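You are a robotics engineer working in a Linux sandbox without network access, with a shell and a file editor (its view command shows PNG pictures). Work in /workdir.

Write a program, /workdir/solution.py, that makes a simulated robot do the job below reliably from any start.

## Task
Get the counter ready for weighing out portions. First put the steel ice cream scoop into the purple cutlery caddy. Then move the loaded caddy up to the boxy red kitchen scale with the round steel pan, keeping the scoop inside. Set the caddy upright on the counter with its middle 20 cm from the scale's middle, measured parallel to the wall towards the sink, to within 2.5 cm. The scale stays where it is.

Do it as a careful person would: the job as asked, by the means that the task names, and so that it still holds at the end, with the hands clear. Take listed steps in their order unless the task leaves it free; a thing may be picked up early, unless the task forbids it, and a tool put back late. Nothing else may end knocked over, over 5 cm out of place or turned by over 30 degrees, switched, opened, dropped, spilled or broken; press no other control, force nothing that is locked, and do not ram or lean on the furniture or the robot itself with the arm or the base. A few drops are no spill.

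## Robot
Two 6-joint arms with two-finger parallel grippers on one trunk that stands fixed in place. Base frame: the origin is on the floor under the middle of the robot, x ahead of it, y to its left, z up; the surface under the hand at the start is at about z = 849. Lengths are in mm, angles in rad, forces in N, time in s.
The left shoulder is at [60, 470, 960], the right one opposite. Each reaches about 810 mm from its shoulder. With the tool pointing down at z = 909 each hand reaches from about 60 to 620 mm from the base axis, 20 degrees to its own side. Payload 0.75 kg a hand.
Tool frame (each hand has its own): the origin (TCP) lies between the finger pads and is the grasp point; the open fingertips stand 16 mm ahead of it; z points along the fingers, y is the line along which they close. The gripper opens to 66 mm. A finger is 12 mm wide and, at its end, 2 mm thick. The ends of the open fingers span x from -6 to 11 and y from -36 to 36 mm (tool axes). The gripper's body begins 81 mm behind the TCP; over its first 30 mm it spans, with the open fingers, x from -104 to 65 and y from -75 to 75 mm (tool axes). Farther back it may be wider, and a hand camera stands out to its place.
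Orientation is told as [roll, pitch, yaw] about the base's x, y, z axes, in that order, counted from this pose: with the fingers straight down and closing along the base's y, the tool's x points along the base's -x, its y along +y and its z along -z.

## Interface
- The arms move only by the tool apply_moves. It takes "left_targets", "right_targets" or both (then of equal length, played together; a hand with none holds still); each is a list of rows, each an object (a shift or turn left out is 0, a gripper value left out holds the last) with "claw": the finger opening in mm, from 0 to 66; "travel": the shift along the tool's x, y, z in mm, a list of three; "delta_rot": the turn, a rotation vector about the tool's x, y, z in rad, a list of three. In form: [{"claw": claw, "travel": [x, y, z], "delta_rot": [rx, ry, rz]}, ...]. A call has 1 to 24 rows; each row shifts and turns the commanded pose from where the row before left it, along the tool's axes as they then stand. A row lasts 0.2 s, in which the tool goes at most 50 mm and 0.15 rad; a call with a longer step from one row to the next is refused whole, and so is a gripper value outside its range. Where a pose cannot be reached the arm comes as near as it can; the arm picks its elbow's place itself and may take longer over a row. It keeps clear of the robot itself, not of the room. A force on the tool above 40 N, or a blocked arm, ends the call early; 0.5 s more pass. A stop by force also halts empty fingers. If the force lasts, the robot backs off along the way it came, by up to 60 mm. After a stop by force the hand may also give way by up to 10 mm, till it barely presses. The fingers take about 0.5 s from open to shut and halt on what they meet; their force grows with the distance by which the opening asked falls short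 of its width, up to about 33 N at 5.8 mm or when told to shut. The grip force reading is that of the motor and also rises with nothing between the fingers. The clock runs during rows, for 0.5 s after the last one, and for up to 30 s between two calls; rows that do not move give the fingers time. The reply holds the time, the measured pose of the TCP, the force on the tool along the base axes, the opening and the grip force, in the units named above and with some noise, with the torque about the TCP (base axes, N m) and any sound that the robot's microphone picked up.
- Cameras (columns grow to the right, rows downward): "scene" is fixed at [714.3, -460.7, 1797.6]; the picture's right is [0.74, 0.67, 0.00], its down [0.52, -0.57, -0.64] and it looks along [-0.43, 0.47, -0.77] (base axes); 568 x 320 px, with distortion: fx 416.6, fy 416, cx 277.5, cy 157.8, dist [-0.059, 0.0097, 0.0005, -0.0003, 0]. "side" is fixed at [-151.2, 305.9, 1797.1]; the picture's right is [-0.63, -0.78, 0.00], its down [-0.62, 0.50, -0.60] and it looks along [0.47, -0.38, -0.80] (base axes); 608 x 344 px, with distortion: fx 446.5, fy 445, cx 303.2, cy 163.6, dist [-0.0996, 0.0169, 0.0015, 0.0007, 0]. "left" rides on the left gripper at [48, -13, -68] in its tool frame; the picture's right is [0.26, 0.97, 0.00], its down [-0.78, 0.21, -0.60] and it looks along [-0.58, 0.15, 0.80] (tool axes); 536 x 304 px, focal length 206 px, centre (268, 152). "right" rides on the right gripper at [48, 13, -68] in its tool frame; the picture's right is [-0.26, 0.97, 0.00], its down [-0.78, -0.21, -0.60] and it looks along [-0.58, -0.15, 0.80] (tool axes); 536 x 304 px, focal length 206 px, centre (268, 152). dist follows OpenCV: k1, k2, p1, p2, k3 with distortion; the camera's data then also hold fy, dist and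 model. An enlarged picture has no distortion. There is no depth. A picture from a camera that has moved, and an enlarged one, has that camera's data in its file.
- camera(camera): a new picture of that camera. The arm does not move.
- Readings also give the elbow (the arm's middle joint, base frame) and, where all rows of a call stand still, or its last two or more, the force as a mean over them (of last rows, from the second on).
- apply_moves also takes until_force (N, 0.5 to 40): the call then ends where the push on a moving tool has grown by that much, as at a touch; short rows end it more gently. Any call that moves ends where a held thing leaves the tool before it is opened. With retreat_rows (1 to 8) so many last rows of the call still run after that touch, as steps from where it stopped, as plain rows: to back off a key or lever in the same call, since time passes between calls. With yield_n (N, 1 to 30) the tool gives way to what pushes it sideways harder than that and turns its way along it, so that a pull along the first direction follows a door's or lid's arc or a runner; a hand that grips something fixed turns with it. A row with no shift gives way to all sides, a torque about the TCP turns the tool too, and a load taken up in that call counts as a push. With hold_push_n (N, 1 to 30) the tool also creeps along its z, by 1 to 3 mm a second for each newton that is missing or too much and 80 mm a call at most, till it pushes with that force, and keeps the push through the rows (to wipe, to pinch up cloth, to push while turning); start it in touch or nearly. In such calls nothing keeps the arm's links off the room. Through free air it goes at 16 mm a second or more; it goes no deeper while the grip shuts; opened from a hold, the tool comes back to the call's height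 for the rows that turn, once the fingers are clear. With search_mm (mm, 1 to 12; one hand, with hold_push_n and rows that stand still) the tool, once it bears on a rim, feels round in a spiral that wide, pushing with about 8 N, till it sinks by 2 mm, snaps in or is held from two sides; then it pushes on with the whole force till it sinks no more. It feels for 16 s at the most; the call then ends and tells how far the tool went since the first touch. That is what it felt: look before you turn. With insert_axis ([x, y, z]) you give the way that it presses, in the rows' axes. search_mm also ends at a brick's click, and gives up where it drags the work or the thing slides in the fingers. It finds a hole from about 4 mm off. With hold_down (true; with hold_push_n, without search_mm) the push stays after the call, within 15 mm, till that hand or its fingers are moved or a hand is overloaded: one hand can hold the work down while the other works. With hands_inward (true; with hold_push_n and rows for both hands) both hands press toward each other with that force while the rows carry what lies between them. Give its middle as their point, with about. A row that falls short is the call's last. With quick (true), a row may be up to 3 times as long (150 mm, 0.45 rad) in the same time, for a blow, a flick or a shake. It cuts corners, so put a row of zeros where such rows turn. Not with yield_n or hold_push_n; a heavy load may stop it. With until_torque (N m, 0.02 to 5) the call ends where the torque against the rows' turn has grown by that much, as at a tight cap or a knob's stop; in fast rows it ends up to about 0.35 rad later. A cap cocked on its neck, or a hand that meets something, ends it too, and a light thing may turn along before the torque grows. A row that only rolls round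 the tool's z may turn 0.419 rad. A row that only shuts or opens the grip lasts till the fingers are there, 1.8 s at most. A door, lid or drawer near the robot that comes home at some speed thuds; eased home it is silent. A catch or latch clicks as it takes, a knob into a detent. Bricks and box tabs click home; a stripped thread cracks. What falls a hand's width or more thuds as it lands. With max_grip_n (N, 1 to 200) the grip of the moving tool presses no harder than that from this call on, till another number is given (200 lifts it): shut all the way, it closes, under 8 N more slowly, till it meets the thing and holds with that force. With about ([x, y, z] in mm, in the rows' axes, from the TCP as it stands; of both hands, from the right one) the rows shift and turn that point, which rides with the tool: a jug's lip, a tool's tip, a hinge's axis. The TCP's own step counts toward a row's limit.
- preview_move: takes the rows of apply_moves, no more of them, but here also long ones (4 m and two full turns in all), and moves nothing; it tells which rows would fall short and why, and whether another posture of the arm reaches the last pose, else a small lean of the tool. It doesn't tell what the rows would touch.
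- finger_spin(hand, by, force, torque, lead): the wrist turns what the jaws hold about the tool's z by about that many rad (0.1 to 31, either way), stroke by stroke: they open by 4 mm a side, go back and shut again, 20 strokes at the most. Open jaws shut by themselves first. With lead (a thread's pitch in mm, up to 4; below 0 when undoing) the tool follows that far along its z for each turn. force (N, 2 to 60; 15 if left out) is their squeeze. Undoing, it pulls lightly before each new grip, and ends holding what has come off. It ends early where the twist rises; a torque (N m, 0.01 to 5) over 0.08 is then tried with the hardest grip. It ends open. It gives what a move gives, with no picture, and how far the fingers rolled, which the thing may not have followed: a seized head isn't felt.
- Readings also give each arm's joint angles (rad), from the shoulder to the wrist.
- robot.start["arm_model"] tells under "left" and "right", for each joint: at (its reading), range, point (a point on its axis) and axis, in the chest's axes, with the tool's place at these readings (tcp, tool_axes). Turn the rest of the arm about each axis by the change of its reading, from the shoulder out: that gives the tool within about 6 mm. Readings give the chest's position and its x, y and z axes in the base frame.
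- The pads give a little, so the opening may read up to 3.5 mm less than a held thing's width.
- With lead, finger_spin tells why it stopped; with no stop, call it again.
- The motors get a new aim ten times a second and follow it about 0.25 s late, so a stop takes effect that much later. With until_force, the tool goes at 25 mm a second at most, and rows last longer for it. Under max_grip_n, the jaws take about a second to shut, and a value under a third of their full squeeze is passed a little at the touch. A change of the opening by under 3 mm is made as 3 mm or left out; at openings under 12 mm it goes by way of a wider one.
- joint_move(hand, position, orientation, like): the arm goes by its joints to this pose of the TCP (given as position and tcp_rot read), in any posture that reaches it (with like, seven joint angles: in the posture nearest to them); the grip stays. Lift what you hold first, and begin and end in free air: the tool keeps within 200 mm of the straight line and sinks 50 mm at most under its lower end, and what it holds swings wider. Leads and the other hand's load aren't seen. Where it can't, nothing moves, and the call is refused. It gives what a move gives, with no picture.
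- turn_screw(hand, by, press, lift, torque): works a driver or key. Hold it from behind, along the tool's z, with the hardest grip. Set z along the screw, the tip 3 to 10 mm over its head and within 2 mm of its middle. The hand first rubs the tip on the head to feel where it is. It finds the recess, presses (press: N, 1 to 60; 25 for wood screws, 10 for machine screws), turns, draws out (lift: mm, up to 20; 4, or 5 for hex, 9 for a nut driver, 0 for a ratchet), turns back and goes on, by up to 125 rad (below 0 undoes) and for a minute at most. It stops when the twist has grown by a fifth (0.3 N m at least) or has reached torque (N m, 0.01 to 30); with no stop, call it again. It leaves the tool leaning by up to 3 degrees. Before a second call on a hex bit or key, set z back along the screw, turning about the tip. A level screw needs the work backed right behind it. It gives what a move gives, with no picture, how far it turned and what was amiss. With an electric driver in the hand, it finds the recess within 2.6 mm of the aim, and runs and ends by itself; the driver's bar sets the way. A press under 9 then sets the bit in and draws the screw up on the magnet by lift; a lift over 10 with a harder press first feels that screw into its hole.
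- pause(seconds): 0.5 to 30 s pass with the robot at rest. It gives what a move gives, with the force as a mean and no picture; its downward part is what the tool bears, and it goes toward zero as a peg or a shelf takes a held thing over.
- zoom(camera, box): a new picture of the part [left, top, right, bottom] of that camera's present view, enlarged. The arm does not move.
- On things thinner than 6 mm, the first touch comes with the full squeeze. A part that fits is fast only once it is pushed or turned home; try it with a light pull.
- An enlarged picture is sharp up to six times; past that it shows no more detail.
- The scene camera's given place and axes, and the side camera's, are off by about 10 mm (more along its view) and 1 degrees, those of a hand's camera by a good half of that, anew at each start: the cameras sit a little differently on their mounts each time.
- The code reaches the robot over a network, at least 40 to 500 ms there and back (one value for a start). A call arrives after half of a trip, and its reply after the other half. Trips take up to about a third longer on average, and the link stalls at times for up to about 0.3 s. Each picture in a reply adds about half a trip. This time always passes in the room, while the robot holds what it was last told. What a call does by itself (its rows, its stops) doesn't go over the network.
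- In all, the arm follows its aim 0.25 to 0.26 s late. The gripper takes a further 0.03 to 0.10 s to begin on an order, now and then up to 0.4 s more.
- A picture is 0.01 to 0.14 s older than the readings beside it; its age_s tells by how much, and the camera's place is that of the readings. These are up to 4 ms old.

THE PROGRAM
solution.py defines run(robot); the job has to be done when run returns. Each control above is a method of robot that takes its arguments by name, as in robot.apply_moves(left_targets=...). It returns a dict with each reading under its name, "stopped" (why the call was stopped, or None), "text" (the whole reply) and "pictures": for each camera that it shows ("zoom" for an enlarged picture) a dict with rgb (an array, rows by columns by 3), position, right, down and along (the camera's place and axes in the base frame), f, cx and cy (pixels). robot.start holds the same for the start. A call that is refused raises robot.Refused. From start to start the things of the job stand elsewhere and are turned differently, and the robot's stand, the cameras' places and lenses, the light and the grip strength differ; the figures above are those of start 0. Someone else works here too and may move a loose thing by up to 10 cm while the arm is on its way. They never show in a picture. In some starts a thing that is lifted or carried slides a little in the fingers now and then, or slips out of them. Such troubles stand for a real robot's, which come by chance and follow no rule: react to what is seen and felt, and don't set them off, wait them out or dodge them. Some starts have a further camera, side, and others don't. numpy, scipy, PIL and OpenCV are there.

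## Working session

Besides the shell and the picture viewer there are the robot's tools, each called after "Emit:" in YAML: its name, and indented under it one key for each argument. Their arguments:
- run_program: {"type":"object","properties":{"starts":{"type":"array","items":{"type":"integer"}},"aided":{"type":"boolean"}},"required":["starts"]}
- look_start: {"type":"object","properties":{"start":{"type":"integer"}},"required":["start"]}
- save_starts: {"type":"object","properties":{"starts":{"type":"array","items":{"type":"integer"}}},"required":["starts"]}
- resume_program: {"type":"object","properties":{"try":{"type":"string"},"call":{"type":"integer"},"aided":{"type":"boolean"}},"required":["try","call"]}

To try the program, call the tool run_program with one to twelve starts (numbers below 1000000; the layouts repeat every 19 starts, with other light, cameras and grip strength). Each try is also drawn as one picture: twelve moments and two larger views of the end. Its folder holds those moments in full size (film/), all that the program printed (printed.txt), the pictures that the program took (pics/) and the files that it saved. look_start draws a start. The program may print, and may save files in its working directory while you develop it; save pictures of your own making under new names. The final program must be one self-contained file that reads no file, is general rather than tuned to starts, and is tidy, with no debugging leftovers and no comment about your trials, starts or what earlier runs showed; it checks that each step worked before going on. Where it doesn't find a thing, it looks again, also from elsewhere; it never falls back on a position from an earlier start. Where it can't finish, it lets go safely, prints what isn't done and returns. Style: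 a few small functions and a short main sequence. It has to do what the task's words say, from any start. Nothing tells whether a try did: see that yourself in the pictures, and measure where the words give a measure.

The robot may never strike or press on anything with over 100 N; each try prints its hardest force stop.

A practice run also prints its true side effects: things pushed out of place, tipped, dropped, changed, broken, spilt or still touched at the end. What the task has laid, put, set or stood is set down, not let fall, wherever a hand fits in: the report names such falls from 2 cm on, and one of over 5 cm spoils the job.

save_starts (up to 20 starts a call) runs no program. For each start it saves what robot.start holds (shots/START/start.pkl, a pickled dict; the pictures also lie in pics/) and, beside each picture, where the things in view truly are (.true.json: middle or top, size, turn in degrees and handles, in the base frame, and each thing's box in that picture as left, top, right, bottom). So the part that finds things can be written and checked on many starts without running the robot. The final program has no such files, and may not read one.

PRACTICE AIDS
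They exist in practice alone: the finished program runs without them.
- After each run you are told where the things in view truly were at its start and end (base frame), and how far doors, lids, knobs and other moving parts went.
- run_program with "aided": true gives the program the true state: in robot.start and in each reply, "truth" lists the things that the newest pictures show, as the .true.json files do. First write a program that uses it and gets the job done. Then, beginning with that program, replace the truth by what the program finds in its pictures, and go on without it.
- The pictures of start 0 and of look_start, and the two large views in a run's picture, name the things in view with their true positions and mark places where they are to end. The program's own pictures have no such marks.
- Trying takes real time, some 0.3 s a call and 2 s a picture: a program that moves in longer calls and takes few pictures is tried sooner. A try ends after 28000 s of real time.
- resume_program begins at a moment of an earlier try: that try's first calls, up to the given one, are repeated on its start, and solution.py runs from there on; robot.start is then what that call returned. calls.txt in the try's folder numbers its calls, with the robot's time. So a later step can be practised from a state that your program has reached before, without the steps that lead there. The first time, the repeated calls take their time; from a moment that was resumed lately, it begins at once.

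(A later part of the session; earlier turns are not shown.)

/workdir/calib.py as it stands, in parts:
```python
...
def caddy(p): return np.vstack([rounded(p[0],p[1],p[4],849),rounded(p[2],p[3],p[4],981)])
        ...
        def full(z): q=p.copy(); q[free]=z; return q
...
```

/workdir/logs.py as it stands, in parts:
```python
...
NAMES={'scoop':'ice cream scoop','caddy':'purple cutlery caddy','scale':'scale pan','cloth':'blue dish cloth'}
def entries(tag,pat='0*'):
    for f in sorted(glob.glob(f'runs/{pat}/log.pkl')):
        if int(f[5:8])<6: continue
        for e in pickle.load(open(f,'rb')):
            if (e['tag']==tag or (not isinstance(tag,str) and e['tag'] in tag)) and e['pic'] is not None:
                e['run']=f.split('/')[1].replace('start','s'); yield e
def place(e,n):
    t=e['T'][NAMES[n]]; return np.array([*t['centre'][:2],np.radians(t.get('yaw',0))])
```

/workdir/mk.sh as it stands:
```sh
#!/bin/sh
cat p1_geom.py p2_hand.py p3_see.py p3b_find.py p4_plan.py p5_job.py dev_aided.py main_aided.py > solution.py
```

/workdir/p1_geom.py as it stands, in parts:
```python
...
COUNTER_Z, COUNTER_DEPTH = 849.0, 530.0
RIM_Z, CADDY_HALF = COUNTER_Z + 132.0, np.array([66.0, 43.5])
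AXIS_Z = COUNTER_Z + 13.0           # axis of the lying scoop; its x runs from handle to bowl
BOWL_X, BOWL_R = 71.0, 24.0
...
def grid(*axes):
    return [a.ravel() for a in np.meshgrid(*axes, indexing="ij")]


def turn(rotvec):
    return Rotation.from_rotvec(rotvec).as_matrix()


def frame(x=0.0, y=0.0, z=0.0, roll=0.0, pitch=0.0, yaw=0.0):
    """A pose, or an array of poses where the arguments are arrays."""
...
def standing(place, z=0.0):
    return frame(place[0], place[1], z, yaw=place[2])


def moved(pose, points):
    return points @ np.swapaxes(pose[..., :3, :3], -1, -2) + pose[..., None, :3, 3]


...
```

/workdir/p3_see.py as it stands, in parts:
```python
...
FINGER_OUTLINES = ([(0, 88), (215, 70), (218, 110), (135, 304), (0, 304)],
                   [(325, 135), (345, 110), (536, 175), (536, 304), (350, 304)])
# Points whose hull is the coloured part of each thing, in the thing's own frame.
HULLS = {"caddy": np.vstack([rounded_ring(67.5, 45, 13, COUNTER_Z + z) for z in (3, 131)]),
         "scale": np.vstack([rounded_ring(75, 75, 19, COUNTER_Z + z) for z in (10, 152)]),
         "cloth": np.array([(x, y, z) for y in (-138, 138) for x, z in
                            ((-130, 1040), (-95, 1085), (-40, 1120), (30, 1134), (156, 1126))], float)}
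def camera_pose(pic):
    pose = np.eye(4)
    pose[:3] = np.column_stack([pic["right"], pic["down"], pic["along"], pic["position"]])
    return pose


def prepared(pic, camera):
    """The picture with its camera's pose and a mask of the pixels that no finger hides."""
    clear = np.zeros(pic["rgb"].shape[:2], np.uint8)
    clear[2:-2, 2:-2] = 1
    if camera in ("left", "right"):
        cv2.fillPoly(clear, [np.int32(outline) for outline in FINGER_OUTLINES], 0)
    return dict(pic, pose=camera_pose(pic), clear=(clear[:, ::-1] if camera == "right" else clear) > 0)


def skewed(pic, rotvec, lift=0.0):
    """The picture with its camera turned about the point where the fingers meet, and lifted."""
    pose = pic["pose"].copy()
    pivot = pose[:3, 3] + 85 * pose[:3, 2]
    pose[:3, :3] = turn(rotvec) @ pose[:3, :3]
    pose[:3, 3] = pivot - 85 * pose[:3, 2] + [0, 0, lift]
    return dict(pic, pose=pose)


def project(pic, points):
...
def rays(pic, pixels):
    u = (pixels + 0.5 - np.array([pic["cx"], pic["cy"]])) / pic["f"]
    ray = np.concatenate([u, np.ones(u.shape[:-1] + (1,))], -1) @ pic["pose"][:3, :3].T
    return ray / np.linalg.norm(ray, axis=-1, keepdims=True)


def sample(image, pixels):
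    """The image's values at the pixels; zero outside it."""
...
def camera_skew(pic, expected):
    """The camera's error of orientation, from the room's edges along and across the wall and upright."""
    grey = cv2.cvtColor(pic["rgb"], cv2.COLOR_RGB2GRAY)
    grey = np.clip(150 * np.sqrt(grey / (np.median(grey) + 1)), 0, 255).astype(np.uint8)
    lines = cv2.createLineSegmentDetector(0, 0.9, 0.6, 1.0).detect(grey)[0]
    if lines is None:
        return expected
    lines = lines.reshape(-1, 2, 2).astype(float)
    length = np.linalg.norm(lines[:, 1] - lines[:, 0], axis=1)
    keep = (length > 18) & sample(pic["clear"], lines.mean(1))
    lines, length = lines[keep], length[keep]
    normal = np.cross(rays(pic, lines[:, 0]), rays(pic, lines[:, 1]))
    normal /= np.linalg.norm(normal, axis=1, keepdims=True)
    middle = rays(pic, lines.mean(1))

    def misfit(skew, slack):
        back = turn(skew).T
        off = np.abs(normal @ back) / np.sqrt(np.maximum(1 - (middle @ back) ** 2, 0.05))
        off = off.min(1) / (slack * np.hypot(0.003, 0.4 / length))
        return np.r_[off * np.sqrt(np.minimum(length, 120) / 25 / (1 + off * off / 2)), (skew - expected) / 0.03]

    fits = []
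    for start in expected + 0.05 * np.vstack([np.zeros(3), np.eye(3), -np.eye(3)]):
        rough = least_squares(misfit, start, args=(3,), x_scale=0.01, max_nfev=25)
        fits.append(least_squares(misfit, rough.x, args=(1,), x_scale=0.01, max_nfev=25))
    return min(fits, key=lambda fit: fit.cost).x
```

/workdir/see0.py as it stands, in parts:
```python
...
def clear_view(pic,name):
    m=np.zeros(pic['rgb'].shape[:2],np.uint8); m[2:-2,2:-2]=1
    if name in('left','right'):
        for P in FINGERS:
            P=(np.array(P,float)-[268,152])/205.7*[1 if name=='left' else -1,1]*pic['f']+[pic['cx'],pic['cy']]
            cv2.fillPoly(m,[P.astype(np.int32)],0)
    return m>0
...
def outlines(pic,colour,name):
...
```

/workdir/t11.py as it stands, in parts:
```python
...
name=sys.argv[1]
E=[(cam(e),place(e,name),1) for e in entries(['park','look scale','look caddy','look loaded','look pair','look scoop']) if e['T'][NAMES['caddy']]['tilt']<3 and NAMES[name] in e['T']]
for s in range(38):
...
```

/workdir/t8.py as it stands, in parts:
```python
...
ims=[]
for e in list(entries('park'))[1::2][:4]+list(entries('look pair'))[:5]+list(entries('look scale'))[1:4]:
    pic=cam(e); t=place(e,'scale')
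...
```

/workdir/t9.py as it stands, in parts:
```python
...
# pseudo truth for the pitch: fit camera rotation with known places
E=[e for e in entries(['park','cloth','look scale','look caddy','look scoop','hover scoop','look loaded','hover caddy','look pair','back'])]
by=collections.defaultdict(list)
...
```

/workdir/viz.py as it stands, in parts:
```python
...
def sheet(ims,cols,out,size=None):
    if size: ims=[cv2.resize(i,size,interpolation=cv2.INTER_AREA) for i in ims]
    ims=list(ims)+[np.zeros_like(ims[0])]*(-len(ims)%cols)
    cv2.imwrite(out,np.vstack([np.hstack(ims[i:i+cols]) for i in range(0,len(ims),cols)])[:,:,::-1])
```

View /workdir/v/a.png

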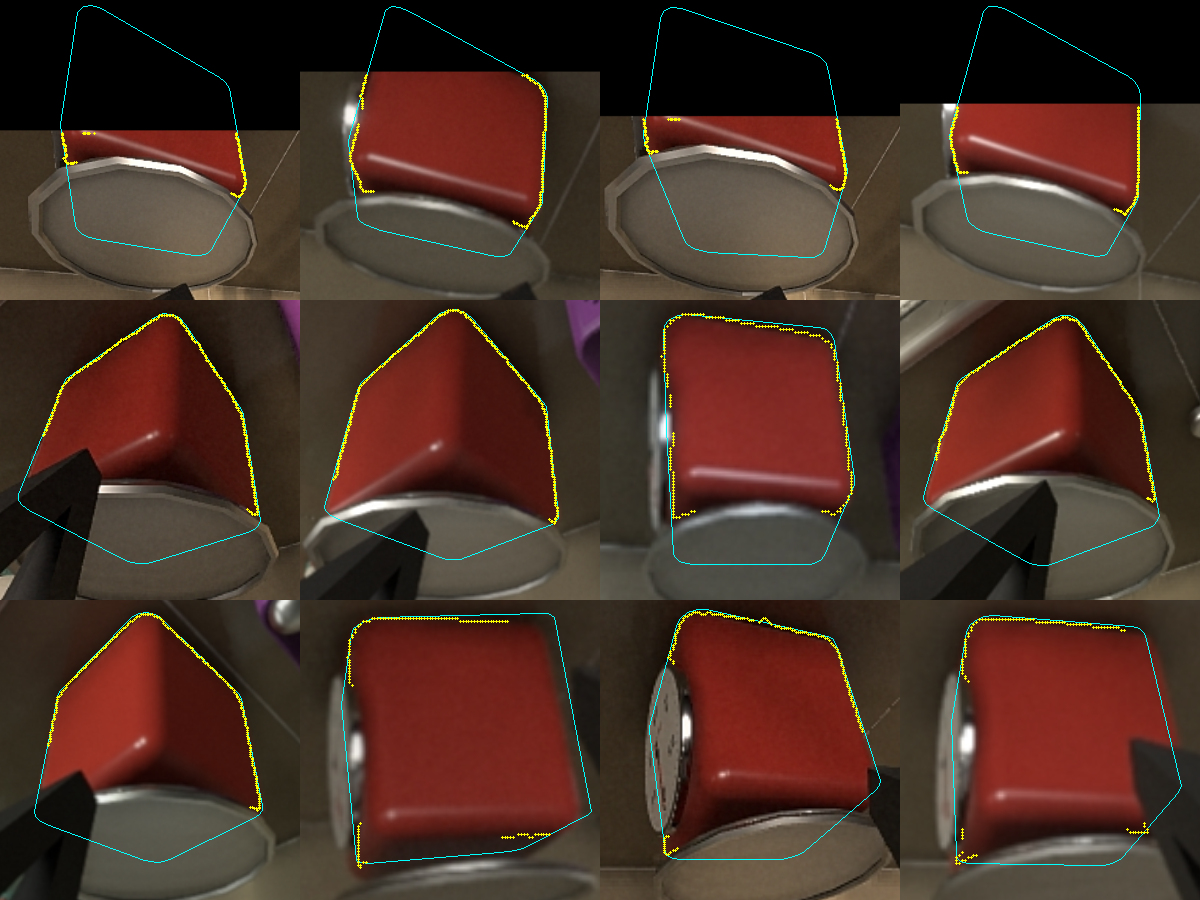

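```bash
cd /workdir; python - <<'E'
s=open('p3_see.py').read()
s=s.replace('''# Points whose hull''','''FINGER_GAP = [(248, 150), (290, 150), (292, 301), (188, 301)]   # what shows between them when they hold the scoop
# Points whose hull''')
a=s.index("def prepared"); b=s.index("def skewed")
s=s[:a]+'''def clear_view(camera, shape, holding=False):
    """Mask of the pixels that no finger hides."""
    clear = np.zeros(shape[:2], np.uint8)
    if holding:
        cv2.fillPoly(clear, [np.int32(FINGER_GAP)], 1)
    else:
        clear[2:-2, 2:-2] = 1
    if camera in ("left", "right") and not holding:
        cv2.fillPoly(clear, [np.int32(outline) for outline in FINGER_OUTLINES], 0)
    return (clear[:, ::-1] if camera == "right" else clear) > 0


def prepared(pic, camera, holding=False):
    return dict(pic, pose=camera_pose(pic), clear=clear_view(camera, pic["rgb"].shape, holding))


'''+s[b:]
s=s.replace('''keep = (length > 18) & sample(pic["clear"], lines.mean(1))''','''keep = (length > 18) & sample(bare(pic), lines.mean(1))''')
open('p3_see.py','w').write(s)
E
cat > p3b_find.py <<'E'


def tinted(pic, name):
    """Mask of the pixels that have the thing's colour."""
    r, g, b = cv2.GaussianBlur(pic["rgb"].astype(np.float32), (0, 0), 0.7).transpose(2, 0, 1)
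    if name == "caddy":
        return np.minimum(r, b) - g > 0.17 * (np.maximum(r, b) + 10)
    if name == "scale":
        return (r - 2 * g + b > 0.3 * (r + 10)) & (b - g < 0.2 * (r - g))
    return b - np.maximum(r, g) > 0.33 * (b + 10)


def bare(pic):
    """Mask of the pixels that show neither a finger nor a coloured thing."""
    coloured = np.any([tinted(pic, name) for name in HULLS], 0).astype(np.uint8)
    coloured = cv2.morphologyEx(coloured, cv2.MORPH_OPEN, np.ones((3, 3)))
    return pic["clear"] & (cv2.dilate(coloured, np.ones((7, 7))) == 0)


def beyond(pixels, shape):
    """How far each pixel lies outside the hull of the shape's pixels."""
    hull = shape[cv2.convexHull(shape.astype(np.float32), returnPoints=False)[:, 0]]
    edge = np.roll(hull, -1, 0) - hull
    normal = edge[:, ::-1] * [1, -1] / np.maximum(np.hypot(*edge.T), 1e-9)[:, None]
    return (pixels @ normal.T - (hull * normal).sum(1)).max(-1)


def hull_area(pixels):
    return cv2.contourArea(cv2.convexHull(pixels.astype(np.float32))) + 1


def fit_boxes(pic, outlines, starts, leeway):
    """Places that make the things' shapes run along their outlines, parts of which may be hidden."""
    def shapes(v):
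        view = skewed(pic, v[:3], v[3])
        return [project(view, moved(standing(p), HULLS[name])) for name, p in zip(outlines, v[4:].reshape(-1, 3))]

    def misfit(v, rough):
        parts = [v[:4] / [0.012, 0.02, 0.012, 8], ((v[4:].reshape(-1, 3) - starts) / leeway).ravel()]
        for outline, shape in zip(outlines.values(), shapes(v)):
            off = (beyond(outline, shape) + 0.75) / (np.sqrt(len(outline)) / 2 if rough else 1)
            off = np.where(off > 0, np.sqrt(np.log1p(off * off)), off / np.sqrt(1 + off * off / 2))
            parts.append(off * np.sqrt(80 / len(off)))
        return np.concatenate(parts)

    v = np.r_[np.zeros(4), np.ravel(starts)]
    for rough in (True, False):
        fit = least_squares(misfit, v, args=(rough,), x_scale=[0.005] * 3 + [3] + [3, 3, 0.03] * len(starts), max_nfev=20)
        v = fit.x
    return fit.cost, v[4:].reshape(-1, 3), shapes(v)


def find_box(pic, name, guess=None):
    """Where the caddy, the scale or the cloth shows in the picture, or None."""
    mask = cv2.morphologyEx(tinted(pic, name).astype(np.uint8), cv2.MORPH_CLOSE, np.ones((3, 3)))
    blobs = []
    for contour in sorted(cv2.findContours(mask, cv2.RETR_EXTERNAL, cv2.CHAIN_APPROX_NONE)[0], key=cv2.contourArea):
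        ray = rays(pic, contour[:, 0].mean(0))
        spot = pic["pose"][:3, 3] + ray * (HULLS[name][:, 2].mean() - pic["pose"][2, 3]) / min(ray[2], -0.01)
        if cv2.contourArea(contour) > 150 and 200 < spot[0] < 900 and abs(spot[1]) < 850:
            blobs.append((contour[:, 0].astype(float), spot[:2]))
    if not blobs:
        return None
    pixels = np.vstack([blob for blob, spot in blobs if np.linalg.norm(spot - blobs[-1][1]) < 130])
    outline = pixels[(beyond(pixels, pixels) > -1.5 - len(pixels) / 400) & sample(pic["clear"], pixels)]
    if len(outline) < 25:
        return None
    if guess is None:
        fits = [fit_boxes(pic, {name: outline}, [np.r_[blobs[-1][1], yaw]], [200, 200, 0.5]) for yaw in FIRST_YAWS[name]]
    else:
        fits = [fit_boxes(pic, {name: outline}, [guess], [15, 15, 0.06])]
    cost, (place,), (shape,) = min(fits, key=lambda fit: fit[0])
    return Sighting(place, hull_area(pixels) / hull_area(shape), outline, cost)


def top_view(pic, image, xs, ys, z):
    """The image as it would show from straight above, were all of it at height z."""
    points = np.stack(np.broadcast_arrays(xs[:, None], ys, z), -1)
    return cv2.remap(image.astype(np.uint8), project(pic, points).astype(np.float32), None, cv2.INTER_LINEAR)


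def find_edge(pic):
    """x of the inner side of the pale strip along the counter's front, or None."""
    xs, ys = np.arange(150, 700, 4.0), np.arange(-600, 500, 10.0)
    grey, seen = (top_view(pic, image, xs, ys, COUNTER_Z) for image in (pic["rgb"].mean(-1), bare(pic)))
    level = np.array([np.median(row[ok > 0]) if ok.sum() > 10 else 0 for row, ok in zip(grey, seen)])
    strip = (level > 1.7 * np.median(level[(xs > 430) & (level > 0)])) & (xs < 430)
    return xs[strip].max() if strip.any() else None


def scoop_stencil(yaw, pitch):
    """The lying scoop from above, on a grid of that pitch: positive on it, negative around it."""
    x, y = np.meshgrid(*[np.arange(-120, 120.1, pitch)] * 2, indexing="ij")
    along, across = x * np.cos(yaw) + y * np.sin(yaw), y * np.cos(yaw) - x * np.sin(yaw)
    s = np.clip(along, -84, 50)
    handle = np.hypot(along - s, across) - np.interp(s, [-84, -45, -15, 15, 50], [11, 14, 12, 8.5, 8])
    gap = np.minimum(handle, np.hypot(along - BOWL_X, across) - BOWL_R)
    on, around = gap < 0, (gap > 3) & (gap < 17)
    return (on / on.sum() - around / around.sum()).astype(np.float32)


def find_scoop(pic, middle, reach, pitch):
    """(score, place) of the best match for the lying scoop within reach of middle."""
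    xs, ys = (np.arange(m - r - 120, m + r + 120, pitch) for m, r in zip(middle, reach))
    rgb, seen = top_view(pic, pic["rgb"], xs, ys, AXIS_Z), top_view(pic, bare(pic), xs, ys, AXIS_Z) > 0
    if seen.mean() < 0.02:
        return 0.0, None
    filled = np.where(seen[..., None], rgb, np.median(rgb[seen], axis=0).astype(np.uint8))
    smooth = cv2.GaussianBlur(rgb.astype(np.float32), (0, 0), 1.2 / pitch)
    light = np.log((smooth + 8) / (cv2.medianBlur(filled, int(90 / pitch) | 1) + np.float32(8)))
    small, large = (np.ones((int(size / pitch) | 1,) * 2) for size in (6, 10))
    busy = cv2.morphologyEx(light.mean(-1), cv2.MORPH_GRADIENT, small)
    busy = cv2.erode(cv2.morphologyEx(busy, cv2.MORPH_CLOSE, large), small)
    cool = 1.7 * light[..., 2] - 0.7 * light[..., 0]
    steel = (np.clip(np.maximum(cool / 0.35, busy / 0.45), 0, 1) - 0.45) * seen
    yaws = np.radians(np.arange(0, 360, 2 * pitch))
    scores = np.array([cv2.matchTemplate(steel.astype(np.float32), scoop_stencil(yaw, pitch), cv2.TM_CCORR) for yaw in yaws])
    k, i, j = np.unravel_index(scores.argmax(), scores.shape)
    return scores.max(), np.array([xs[i] + 120, ys[j] + 120, yaws[k]])


def find_held_scoop(pic, tool, grip):
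    """(score, grip) as the bright rim of the bowl shows it; the scoop may have swung or slid in the fingers."""
    swing, slide, aside = grid(np.radians(np.arange(-14, 52, 0.5)), np.arange(-12, 25, 4), np.arange(-14, 15, 2))
    pinch = np.array([grip[0, 3], 0, 0])
    poses = frame(*pinch) @ frame(y=aside, pitch=swing) @ frame(slide) @ frame(*-pinch)
    angle = np.radians(np.arange(-100, 101, 10))
    rim = np.column_stack([BOWL_X + 22 * np.cos(angle), 22 * np.sin(angle), np.full(len(angle), 12)])
    pixels = project(pic, moved(tool @ np.linalg.inv(grip) @ poses, rim))
    outward = np.gradient(pixels, axis=1)[..., ::-1] * [1, -1]
    outward *= np.sign(outward[:, 10:11, 1:]) / np.linalg.norm(outward, axis=-1, keepdims=True)
    green = np.log(cv2.GaussianBlur(pic["rgb"][..., 1].astype(np.float32), (0, 0), 1) + 25)
    outside = np.minimum(pixels + 5 * outward, np.array(green.shape[::-1]) - 1)
    step = np.clip(sample(green, pixels) - sample(green, outside), -0.2, 0.9).mean(1)
    best = (step - (slide / 100) ** 2 - (aside / 80) ** 2).argmax()
    return step[best], np.linalg.inv(poses[best]) @ grip


def find_handle(pic, caddy):
    """(score, points along the handle in the caddy's frame) for the likeliest way the scoop leans in the caddy."""
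    rim = np.array([(x, y) for x in np.linspace(-52, 52, 11) for y in np.linspace(-30, 30, 7) if max(abs(x) / 52, abs(y) / 30) > 0.99])
    x, y, k = grid(np.linspace(-42, 42, 7), np.linspace(-20, 20, 3), np.arange(len(rim)))
    bowl = np.column_stack([x, y, np.full(len(k), COUNTER_Z + 24)])
    axis = np.column_stack([rim[k], np.full(len(k), RIM_Z)]) - bowl
    axis /= np.linalg.norm(axis, axis=1, keepdims=True)
    handles = (bowl[:, None] + np.linspace(75, 155, 5)[:, None] * axis[:, None])[axis[:, 2] < 0.97]
    ends = moved(standing(caddy), handles[:, 3:])
    angle = np.radians(np.arange(0, 360, 30))
    circle = np.column_stack([np.cos(angle), np.sin(angle)]) @ pic["pose"][:3, :2].T
    on, around = (project(pic, ends[:, :, None] + radius * circle) for radius in (6, 21))
    green = cv2.GaussianBlur(pic["rgb"][..., 1].astype(np.float32), (0, 0), 1)
    steel = np.clip((green + 10) / (np.median(green[bare(pic)]) + 10) - 0.7, 0, 1) * ~tinted(pic, "caddy") * pic["clear"]
    scores = sample(steel, on).mean((1, 2)) - np.sort(sample(steel, around), -1)[..., :10].mean((1, 2))
    return scores.max(), handles[scores.argmax()]
from collections import namedtuple
Sighting = namedtuple("Sighting", "place share outline cost")
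FIRST_YAWS = {"caddy": (0, 0.8, 1.57, -0.8), "scale": (0, 0.5, -0.5), "cloth": (0,)}
E
./mk.sh; cat > t12.py <<'E'
from t6 import *
from viz import sheet
def axis(e):
    t=e['T'][NAMES['scoop']]; u=np.array(t['centre'])-t['handles'][0]; return np.array(t['centre']),u/np.linalg.norm(u)
def draw(im,pic,P,col,closed=False): cv2.polylines(im,[np.int32(np.rint(project(pic,P)*8))],closed,col,1,cv2.LINE_AA,3)
if __name__=='__main__':
  ims=[]
  for e in entries('above caddy',sys.argv[1] if len(sys.argv)>1 else '0*'):
    pic=skewed(prepared(e['pic'],e['side'],True),e['skew']); tool=e['pose'].copy(); tool[:3,:3]=turn(e['skew'])@tool[:3,:3]
    t=time.time(); sc,g=find_held_scoop(pic,tool,e['grip']); t=time.time()-t; P=tool@np.linalg.inv(g)
    f=find_box(pic,'caddy',e['places']['caddy'])
    c,u=axis(e); bowl=c+71*u; est=moved(P,np.array([[71.,0,0]]))[0]; rel=g@np.linalg.inv(e['grip'])
    print(e['run'],'%.2f'%sc,'swing',np.degrees(np.arctan2(rel[2,0],rel[0,0])).round(),'axis err',np.degrees(np.arccos(P[:3,0]@u)).round(),'bowl err',(est-bowl).round(),None if f is None else ('rel',((est-bowl)[:2]-(f.place-place(e,'caddy'))[:2]).round(),round(f.share,2),round(f.cost)),round(t,2))
    im=pic['rgb'].copy(); a=np.linspace(0,6.3,30); draw(im,pic,moved(P,np.c_[71+22*np.cos(a),22*np.sin(a),12+0*a]),(0,255,0))
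    if f: draw(im,pic,moved(standing(f.place),HULLS['caddy'][20:]),(0,255,255),True)
    ims.append(im[100:,150:390])
  sheet(ims,5,'v/a.png')
E
python t12.py
```

```text
008_s0 0.77 swing 8.0 axis err 5.0 bowl err [ 1. -5. -4.] ('rel', array([ -1., -11.]), 0.51, 14) 0.17
008_s1 0.83 swing 6.0 axis err 4.0 bowl err [16.  4. -5.] ('rel', array([16., -4.]), 0.15, 6) 0.14
008_s14 0.69 swing -2.0 axis err 2.0 bowl err [  8. -10. -12.] ('rel', array([ 9., -2.]), 0.79, 4) 0.13
008_s17 0.42 swing 14.0 axis err 9.0 bowl err [ 9. 21. -0.] ('rel', array([ 9., 20.]), 0.3, 4) 0.15
008_s6 0.72 swing 1.0 axis err 3.0 bowl err [ 14.  -4. -11.] ('rel', array([13.,  4.]), 0.66, 7) 0.13
008_s8 0.76 swing -2.0 axis err 2.0 bowl err [  3.  -4. -12.] ('rel', array([10., -2.]), 0.76, 5) 0.13
```

View /workdir/v/a.png

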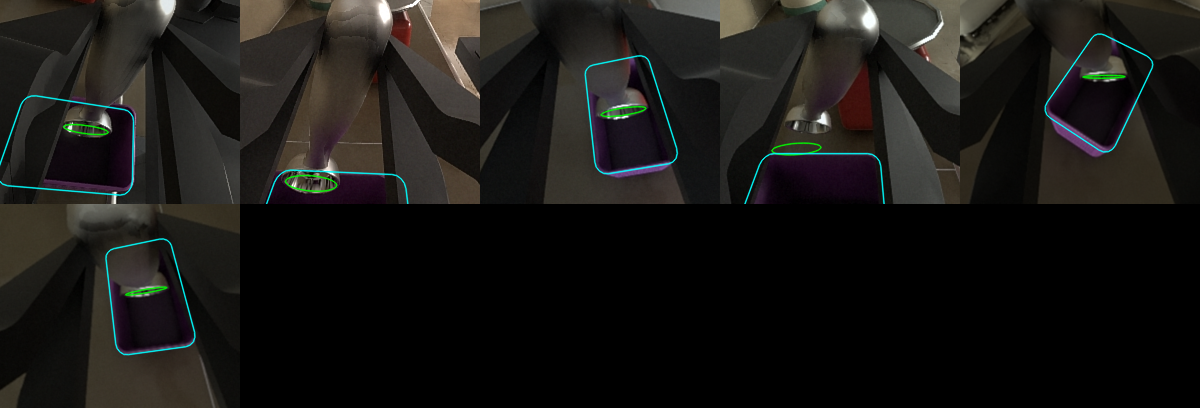

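```bash
cd /workdir; python - <<'E'
from t12 import *
ims=[]
for e,(u,v) in zip(entries('above caddy'),[(237,222),(221,272),(292,207),(238,220),(292,170),(292,180)]):
    im=e['pic']['rgb'][v-32:v+32,u-40:u+40]; ims.append(cv2.resize(im,None,fx=5,fy=5,interpolation=cv2.INTER_CUBIC))
sheet(ims,3,'v/a.png')
E
```

```text
(no output)
```

View /workdir/v/a.png

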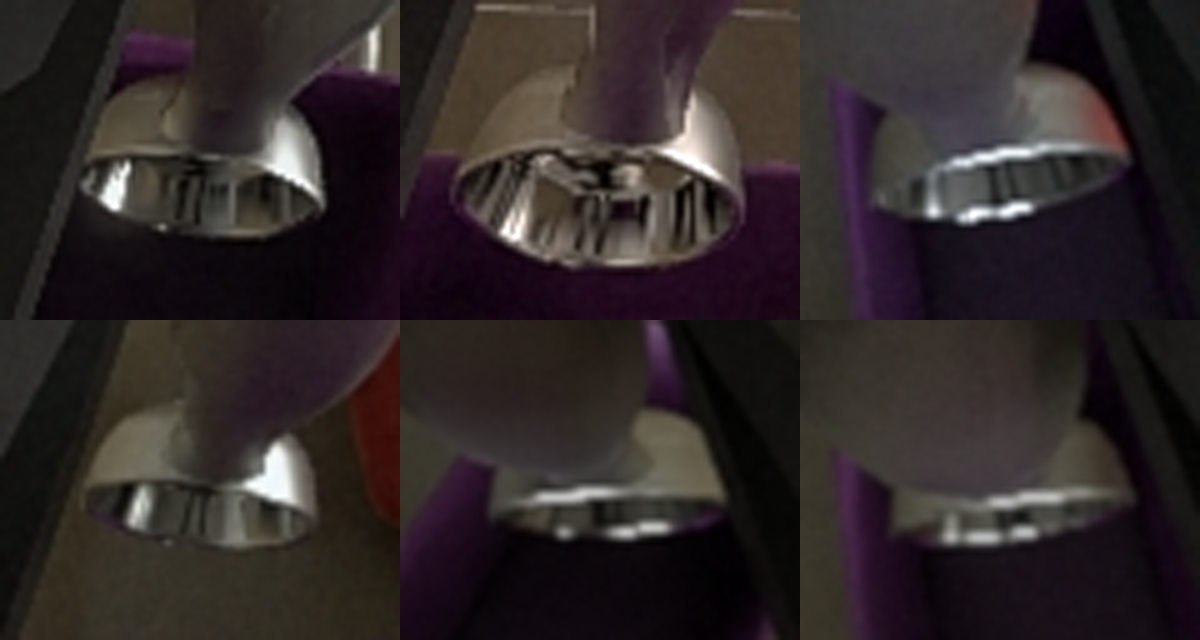

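```bash
cd /workdir; python - <<'E'
s=open('p3b_find.py').read()
a=s.index("def find_held_scoop"); b=s.index("def find_handle")
s=s[:a]+'''def find_held_scoop(pic, tool, grip):
    """(score, grip) as the glinting mouth of the bowl shows it; the scoop may have swung or slid in the fingers."""
    swing, slide, aside = grid(np.radians(np.arange(-14, 52, 0.75)), np.arange(-10, 21, 5), np.arange(-14, 15, 2))
    poses = frame(grip[0, 3], aside, pitch=swing) @ frame(slide - grip[0, 3])
    angle, radius = grid(np.radians(np.arange(0, 360, 20)), [11, 21])
    mouth = moved(BOWL_MOUTH, np.column_stack([radius * np.cos(angle), radius * np.sin(angle), 0 * angle]))
    on = project(pic, moved(tool @ np.linalg.inv(grip) @ poses, mouth))
    lip = on[:, (radius == 21) & (np.cos(angle) > -0.2)]
    around = np.concatenate([lip + [0, 5], lip + 0.3 * (lip - on.mean(1, keepdims=True)) + [0, 5]], 1)
    green = cv2.GaussianBlur(pic["rgb"][..., 1].astype(np.float32), (0, 0), 0.7)
    light = np.log((green + 25) / (np.median(green) + 25))
    busy = cv2.morphologyEx(np.maximum(light, 0), cv2.MORPH_GRADIENT, np.ones((1, 7)))
    steel = np.clip(busy / 0.5, 0, 1) * ~tinted(pic, "caddy")
    scores = sample(steel, on).mean(1) - sample(steel, around).mean(1)
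    best = (scores - (slide / 80) ** 2 - (aside / 80) ** 2).argmax()
    return scores[best], np.linalg.inv(poses[best]) @ grip


'''+s[b:]+'''BOWL_MOUTH = frame(BOWL_X, 0, 7, pitch=-0.12)
'''
open('p3b_find.py','w').write(s)
s=open('t12.py').read()
s=s.replace("moved(P,np.c_[71+22*np.cos(a),22*np.sin(a),12+0*a])","moved(P@BOWL_MOUTH,np.c_[23*np.cos(a),23*np.sin(a),0*a])").replace("'axis err'","'grip',(g-e['grip'])[:2,3].round(),'axis err'")
open('t12.py','w').write(s)
E
./mk.sh; python t12.py
```

```text
008_s0 0.66 swing 4.0 grip [10.  0.] axis err 1.0 bowl err [ 5.  4. 18.] ('rel', array([ 3., -2.]), 0.51, 14) 0.1
008_s1 0.53 swing 3.0 grip [-5.  2.] axis err 1.0 bowl err [13. 12.  9.] ('rel', array([13.,  5.]), 0.15, 6) 0.07
008_s14 0.56 swing -4.0 grip [ 0. 12.] axis err 2.0 bowl err [  3.  -4. -13.] ('rel', array([4., 4.]), 0.79, 4) 0.07
008_s17 0.59 swing 20.0 grip [  3. -14.] axis err 6.0 bowl err [-4.  9. 12.] ('rel', array([-4.,  8.]), 0.3, 4) 0.08
008_s6 0.67 swing -1.0 grip [5. 4.] axis err 1.0 bowl err [ 4. -4. -6.] ('rel', array([2., 4.]), 0.66, 7) 0.08
008_s8 0.64 swing -3.0 grip [-15.  -2.] axis err 2.0 bowl err [ -1.  -6. -20.] ('rel', array([ 6., -4.]), 0.76, 5) 0.07
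```

View /workdir/v/a.png

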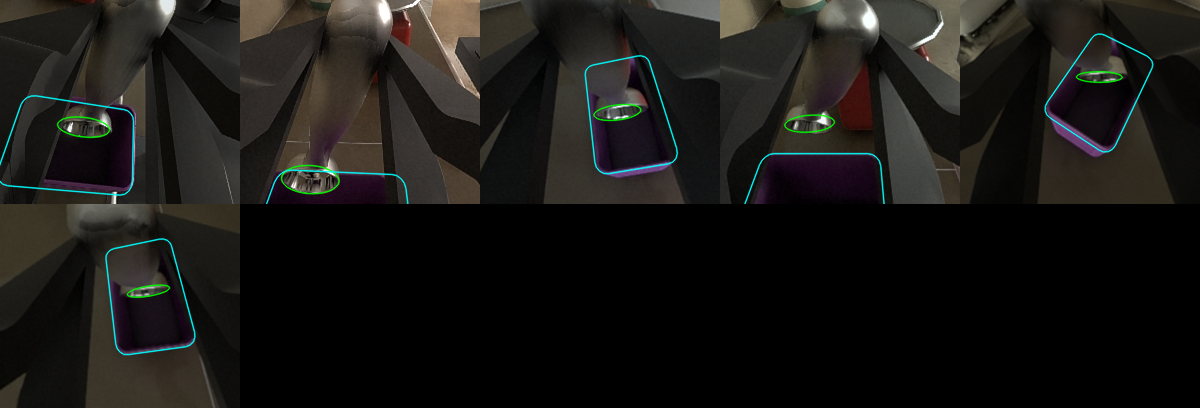

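```bash
cd /workdir; python - <<'E'
s=open('p3b_find.py').read()
s=s.replace('''    swing, slide, aside = grid(np.radians(np.arange(-14, 52, 0.75)), np.arange(-10, 21, 5), np.arange(-14, 15, 2))
    poses = frame(grip[0, 3], aside, pitch=swing) @ frame(slide - grip[0, 3])''','''    swing, aside = grid(np.radians(np.arange(-20, 52, 0.5)), np.arange(-14, 15, 2))
    poses = frame(grip[0, 3], aside, pitch=swing) @ frame(-grip[0, 3])''').replace("scores - (slide / 80) ** 2 - (aside / 80) ** 2","scores - (aside / 50) ** 2").replace("swung or slid","swung")
open('p3b_find.py','w').write(s)
E
./mk.sh; cat > t13.py <<'E'
from t12 import *
OX={0:0,1:0,2:50,3:0,4:100,5:100,6:50,7:50,8:100,9:0,10:0,11:50,12:100,13:50,14:50,15:50,16:100,17:50,18:50}
wrap=lambda a:(np.degrees(a)+180)%360-180
pat=sys.argv[2] if len(sys.argv)>2 else '0*'
if 'e' in sys.argv[1]:
  for tag in('park','cloth'): print(tag,[(lambda x:None if x is None else int(x-258-OX[int(e['run'][5:])%19]))(find_edge(cam(e))) for e in entries(tag,pat)])
if 's' in sys.argv[1]:
  ims=[]
  for tag,reach,pitch in(('look scoop',130,2.),('hover scoop',40,1.5)):
    out=[];t0=time.time()
    for e in entries(tag,pat):
        t=place(e,'scoop'); pic=cam(e); sc,p=find_scoop(pic,t[:2],(reach,reach),pitch)
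        if p is None: out.append(None); continue
        d=turn([0,0,-t[2]])[:2,:2]@(p-t)[:2]; out.append(f"{e['run'][4:]}:{sc:.2f}/{d[0]:.0f},{d[1]:.0f},{wrap(p[2]-t[2]):.0f}")
        if tag[0]=='h':
            im=pic['rgb'].copy(); a=np.linspace(0,6.3,30); P=standing(p,AXIS_Z); draw(im,pic,moved(P,np.c_[71+24*np.cos(a),24*np.sin(a),0*a]),(0,255,0))
            draw(im,pic,moved(P,np.array([[50,8,0],[-45,14,0],[-92,8,0],[-92,-8,0],[-45,-14,0],[50,-8,0.]])),(0,255,0)); ims.append(im)
    print(tag,*out,round((time.time()-t0)/len(out),2))
  sheet(ims[:20],4,'v/a.png',(322,182))
if 'h' in sys.argv[1]:
  for tag in('look caddy','look loaded','look pair'):
    out=[]
    for e in entries(tag,pat):
        if e['T'][NAMES['caddy']]['tilt']>3: continue
        pic=cam(e); f=find_box(pic,'caddy'); t=place(e,'caddy')
        if f is None: out.append('none'); continue
        p=f.place.copy(); p[2]=t[2]+(p[2]-t[2]+np.pi/2)%np.pi-np.pi/2
        sc,h=find_handle(pic,p); c,u=axis(e); end=moved(np.linalg.inv(standing(t)),(c-84*u)[None])[0]
        out.append(f"{e['run'][4:]}:{sc:.2f}"+(f"/{(h[-1]-end).round().astype(int).tolist()}".replace(' ','') if c[2]>900 else ''))
    print(tag,*out)
if 'c' in sys.argv[1]:
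    out=[]
    for e in entries('hover caddy',pat):
        t=place(e,'caddy'); f=find_box(cam(e),'caddy',t+[8,-8,.03])
        out.append('none' if f is None else f"{e['run'][4:]}:{((f.place-t)*[1,1,57]).round().astype(int).tolist()}/{f.share:.2f}/{f.cost:.0f}".replace(' ',''))
    print(*out)
E
python t13.py eshc
```

```text
park [4, -4, 16, 8, 4, -4, 8, 20, 10, -2, 6, 2, 2, 2, 12, -4]
cloth [None, None, None, None, None, None, None, None]
look scoop s0:0.68/4,1,1 s4:0.76/-10,-2,-1 s4:0.70/-27,-14,-1 s4:0.66/-6,-13,-2 s4:0.68/-2,-11,-1 s0:0.68/4,-1,1 s1:0.62/-1,6,-4 s1:0.68/4,10,0 s14:0.65/12,7,-2 s14:0.60/-1,-10,-2 s17:0.71/2,4,2 s17:0.53/-1,2,-1 s17:0.67/-1,2,0 s6:0.72/8,-1,-3 s6:0.62/0,0,0 s8:0.63/-5,9,1 s8:0.61/2,2,-4 0.11
hover scoop s0:0.69/-9,5,1 s4:0.43/-32,-3,-1 s4:0.52/-27,1,-1 s4:0.63/7,-16,-3 s4:0.65/4,-17,-2 s0:0.68/-4,7,1 s1:0.57/26,-3,1 s1:0.61/19,0,1 s14:0.56/17,5,0 s14:0.60/29,-11,-1 s17:0.27/14,-0,11 s17:0.46/27,4,2 s17:0.66/8,3,0 s6:0.56/21,8,0 s6:0.47/-29,-4,-3 s8:0.66/5,5,0 s8:0.55/-2,-1,-2 0.33
look caddy s0:0.23 s4:0.01 s4:0.02 s0:0.22 s1:0.02 s1:0.02 s14:0.06 s17:0.09 s17:0.08 s6:0.01 s6:0.00 s8:0.00
look loaded s4:0.47/[2,2,-9] s0:0.77/[-6,-7,-10] s0:0.82/[2,-1,1] s0:0.76/[2,-1,1] s1:0.53/[1,5,1] s1:0.26/[40,44,27] s1:0.68/[-13,-9,33] s14:0.71/[0,-2,21] s14:0.41/[-1,-1,22] s17:0.00 s6:0.02/[52,-11,35] s6:0.05/[113,-12,37] s6:0.43/[-7,-4,12] s8:0.77/[0,1,14] s8:0.54/[-2,-2,28]
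look pair s0:0.10/[-70,72,39] s1:0.51/[-14,-4,24] s14:0.34/[-9,-9,33] s6:0.51/[5,-4,10] s8:0.53/[7,-2,6]
s4:[1,-9,1]/0.93/10 s0:[-13,11,0]/0.70/15 s0:[0,6,2]/0.98/11 s1:[17,-27,-2]/0.72/7 s1:[-10,2,-2]/0.62/11 s14:[0,-7,0]/0.67/16 s17:[5,-9,0]/0.63/8 s17:[10,-14,0]/0.34/28 s17:[31,-8,0]/0.66/45 s17:[31,4,0]/0.56/42 s6:[13,-10,4]/0.93/9 s6:[4,-9,0]/0.70/4 s8:[0,-2,2]/0.62/6
```

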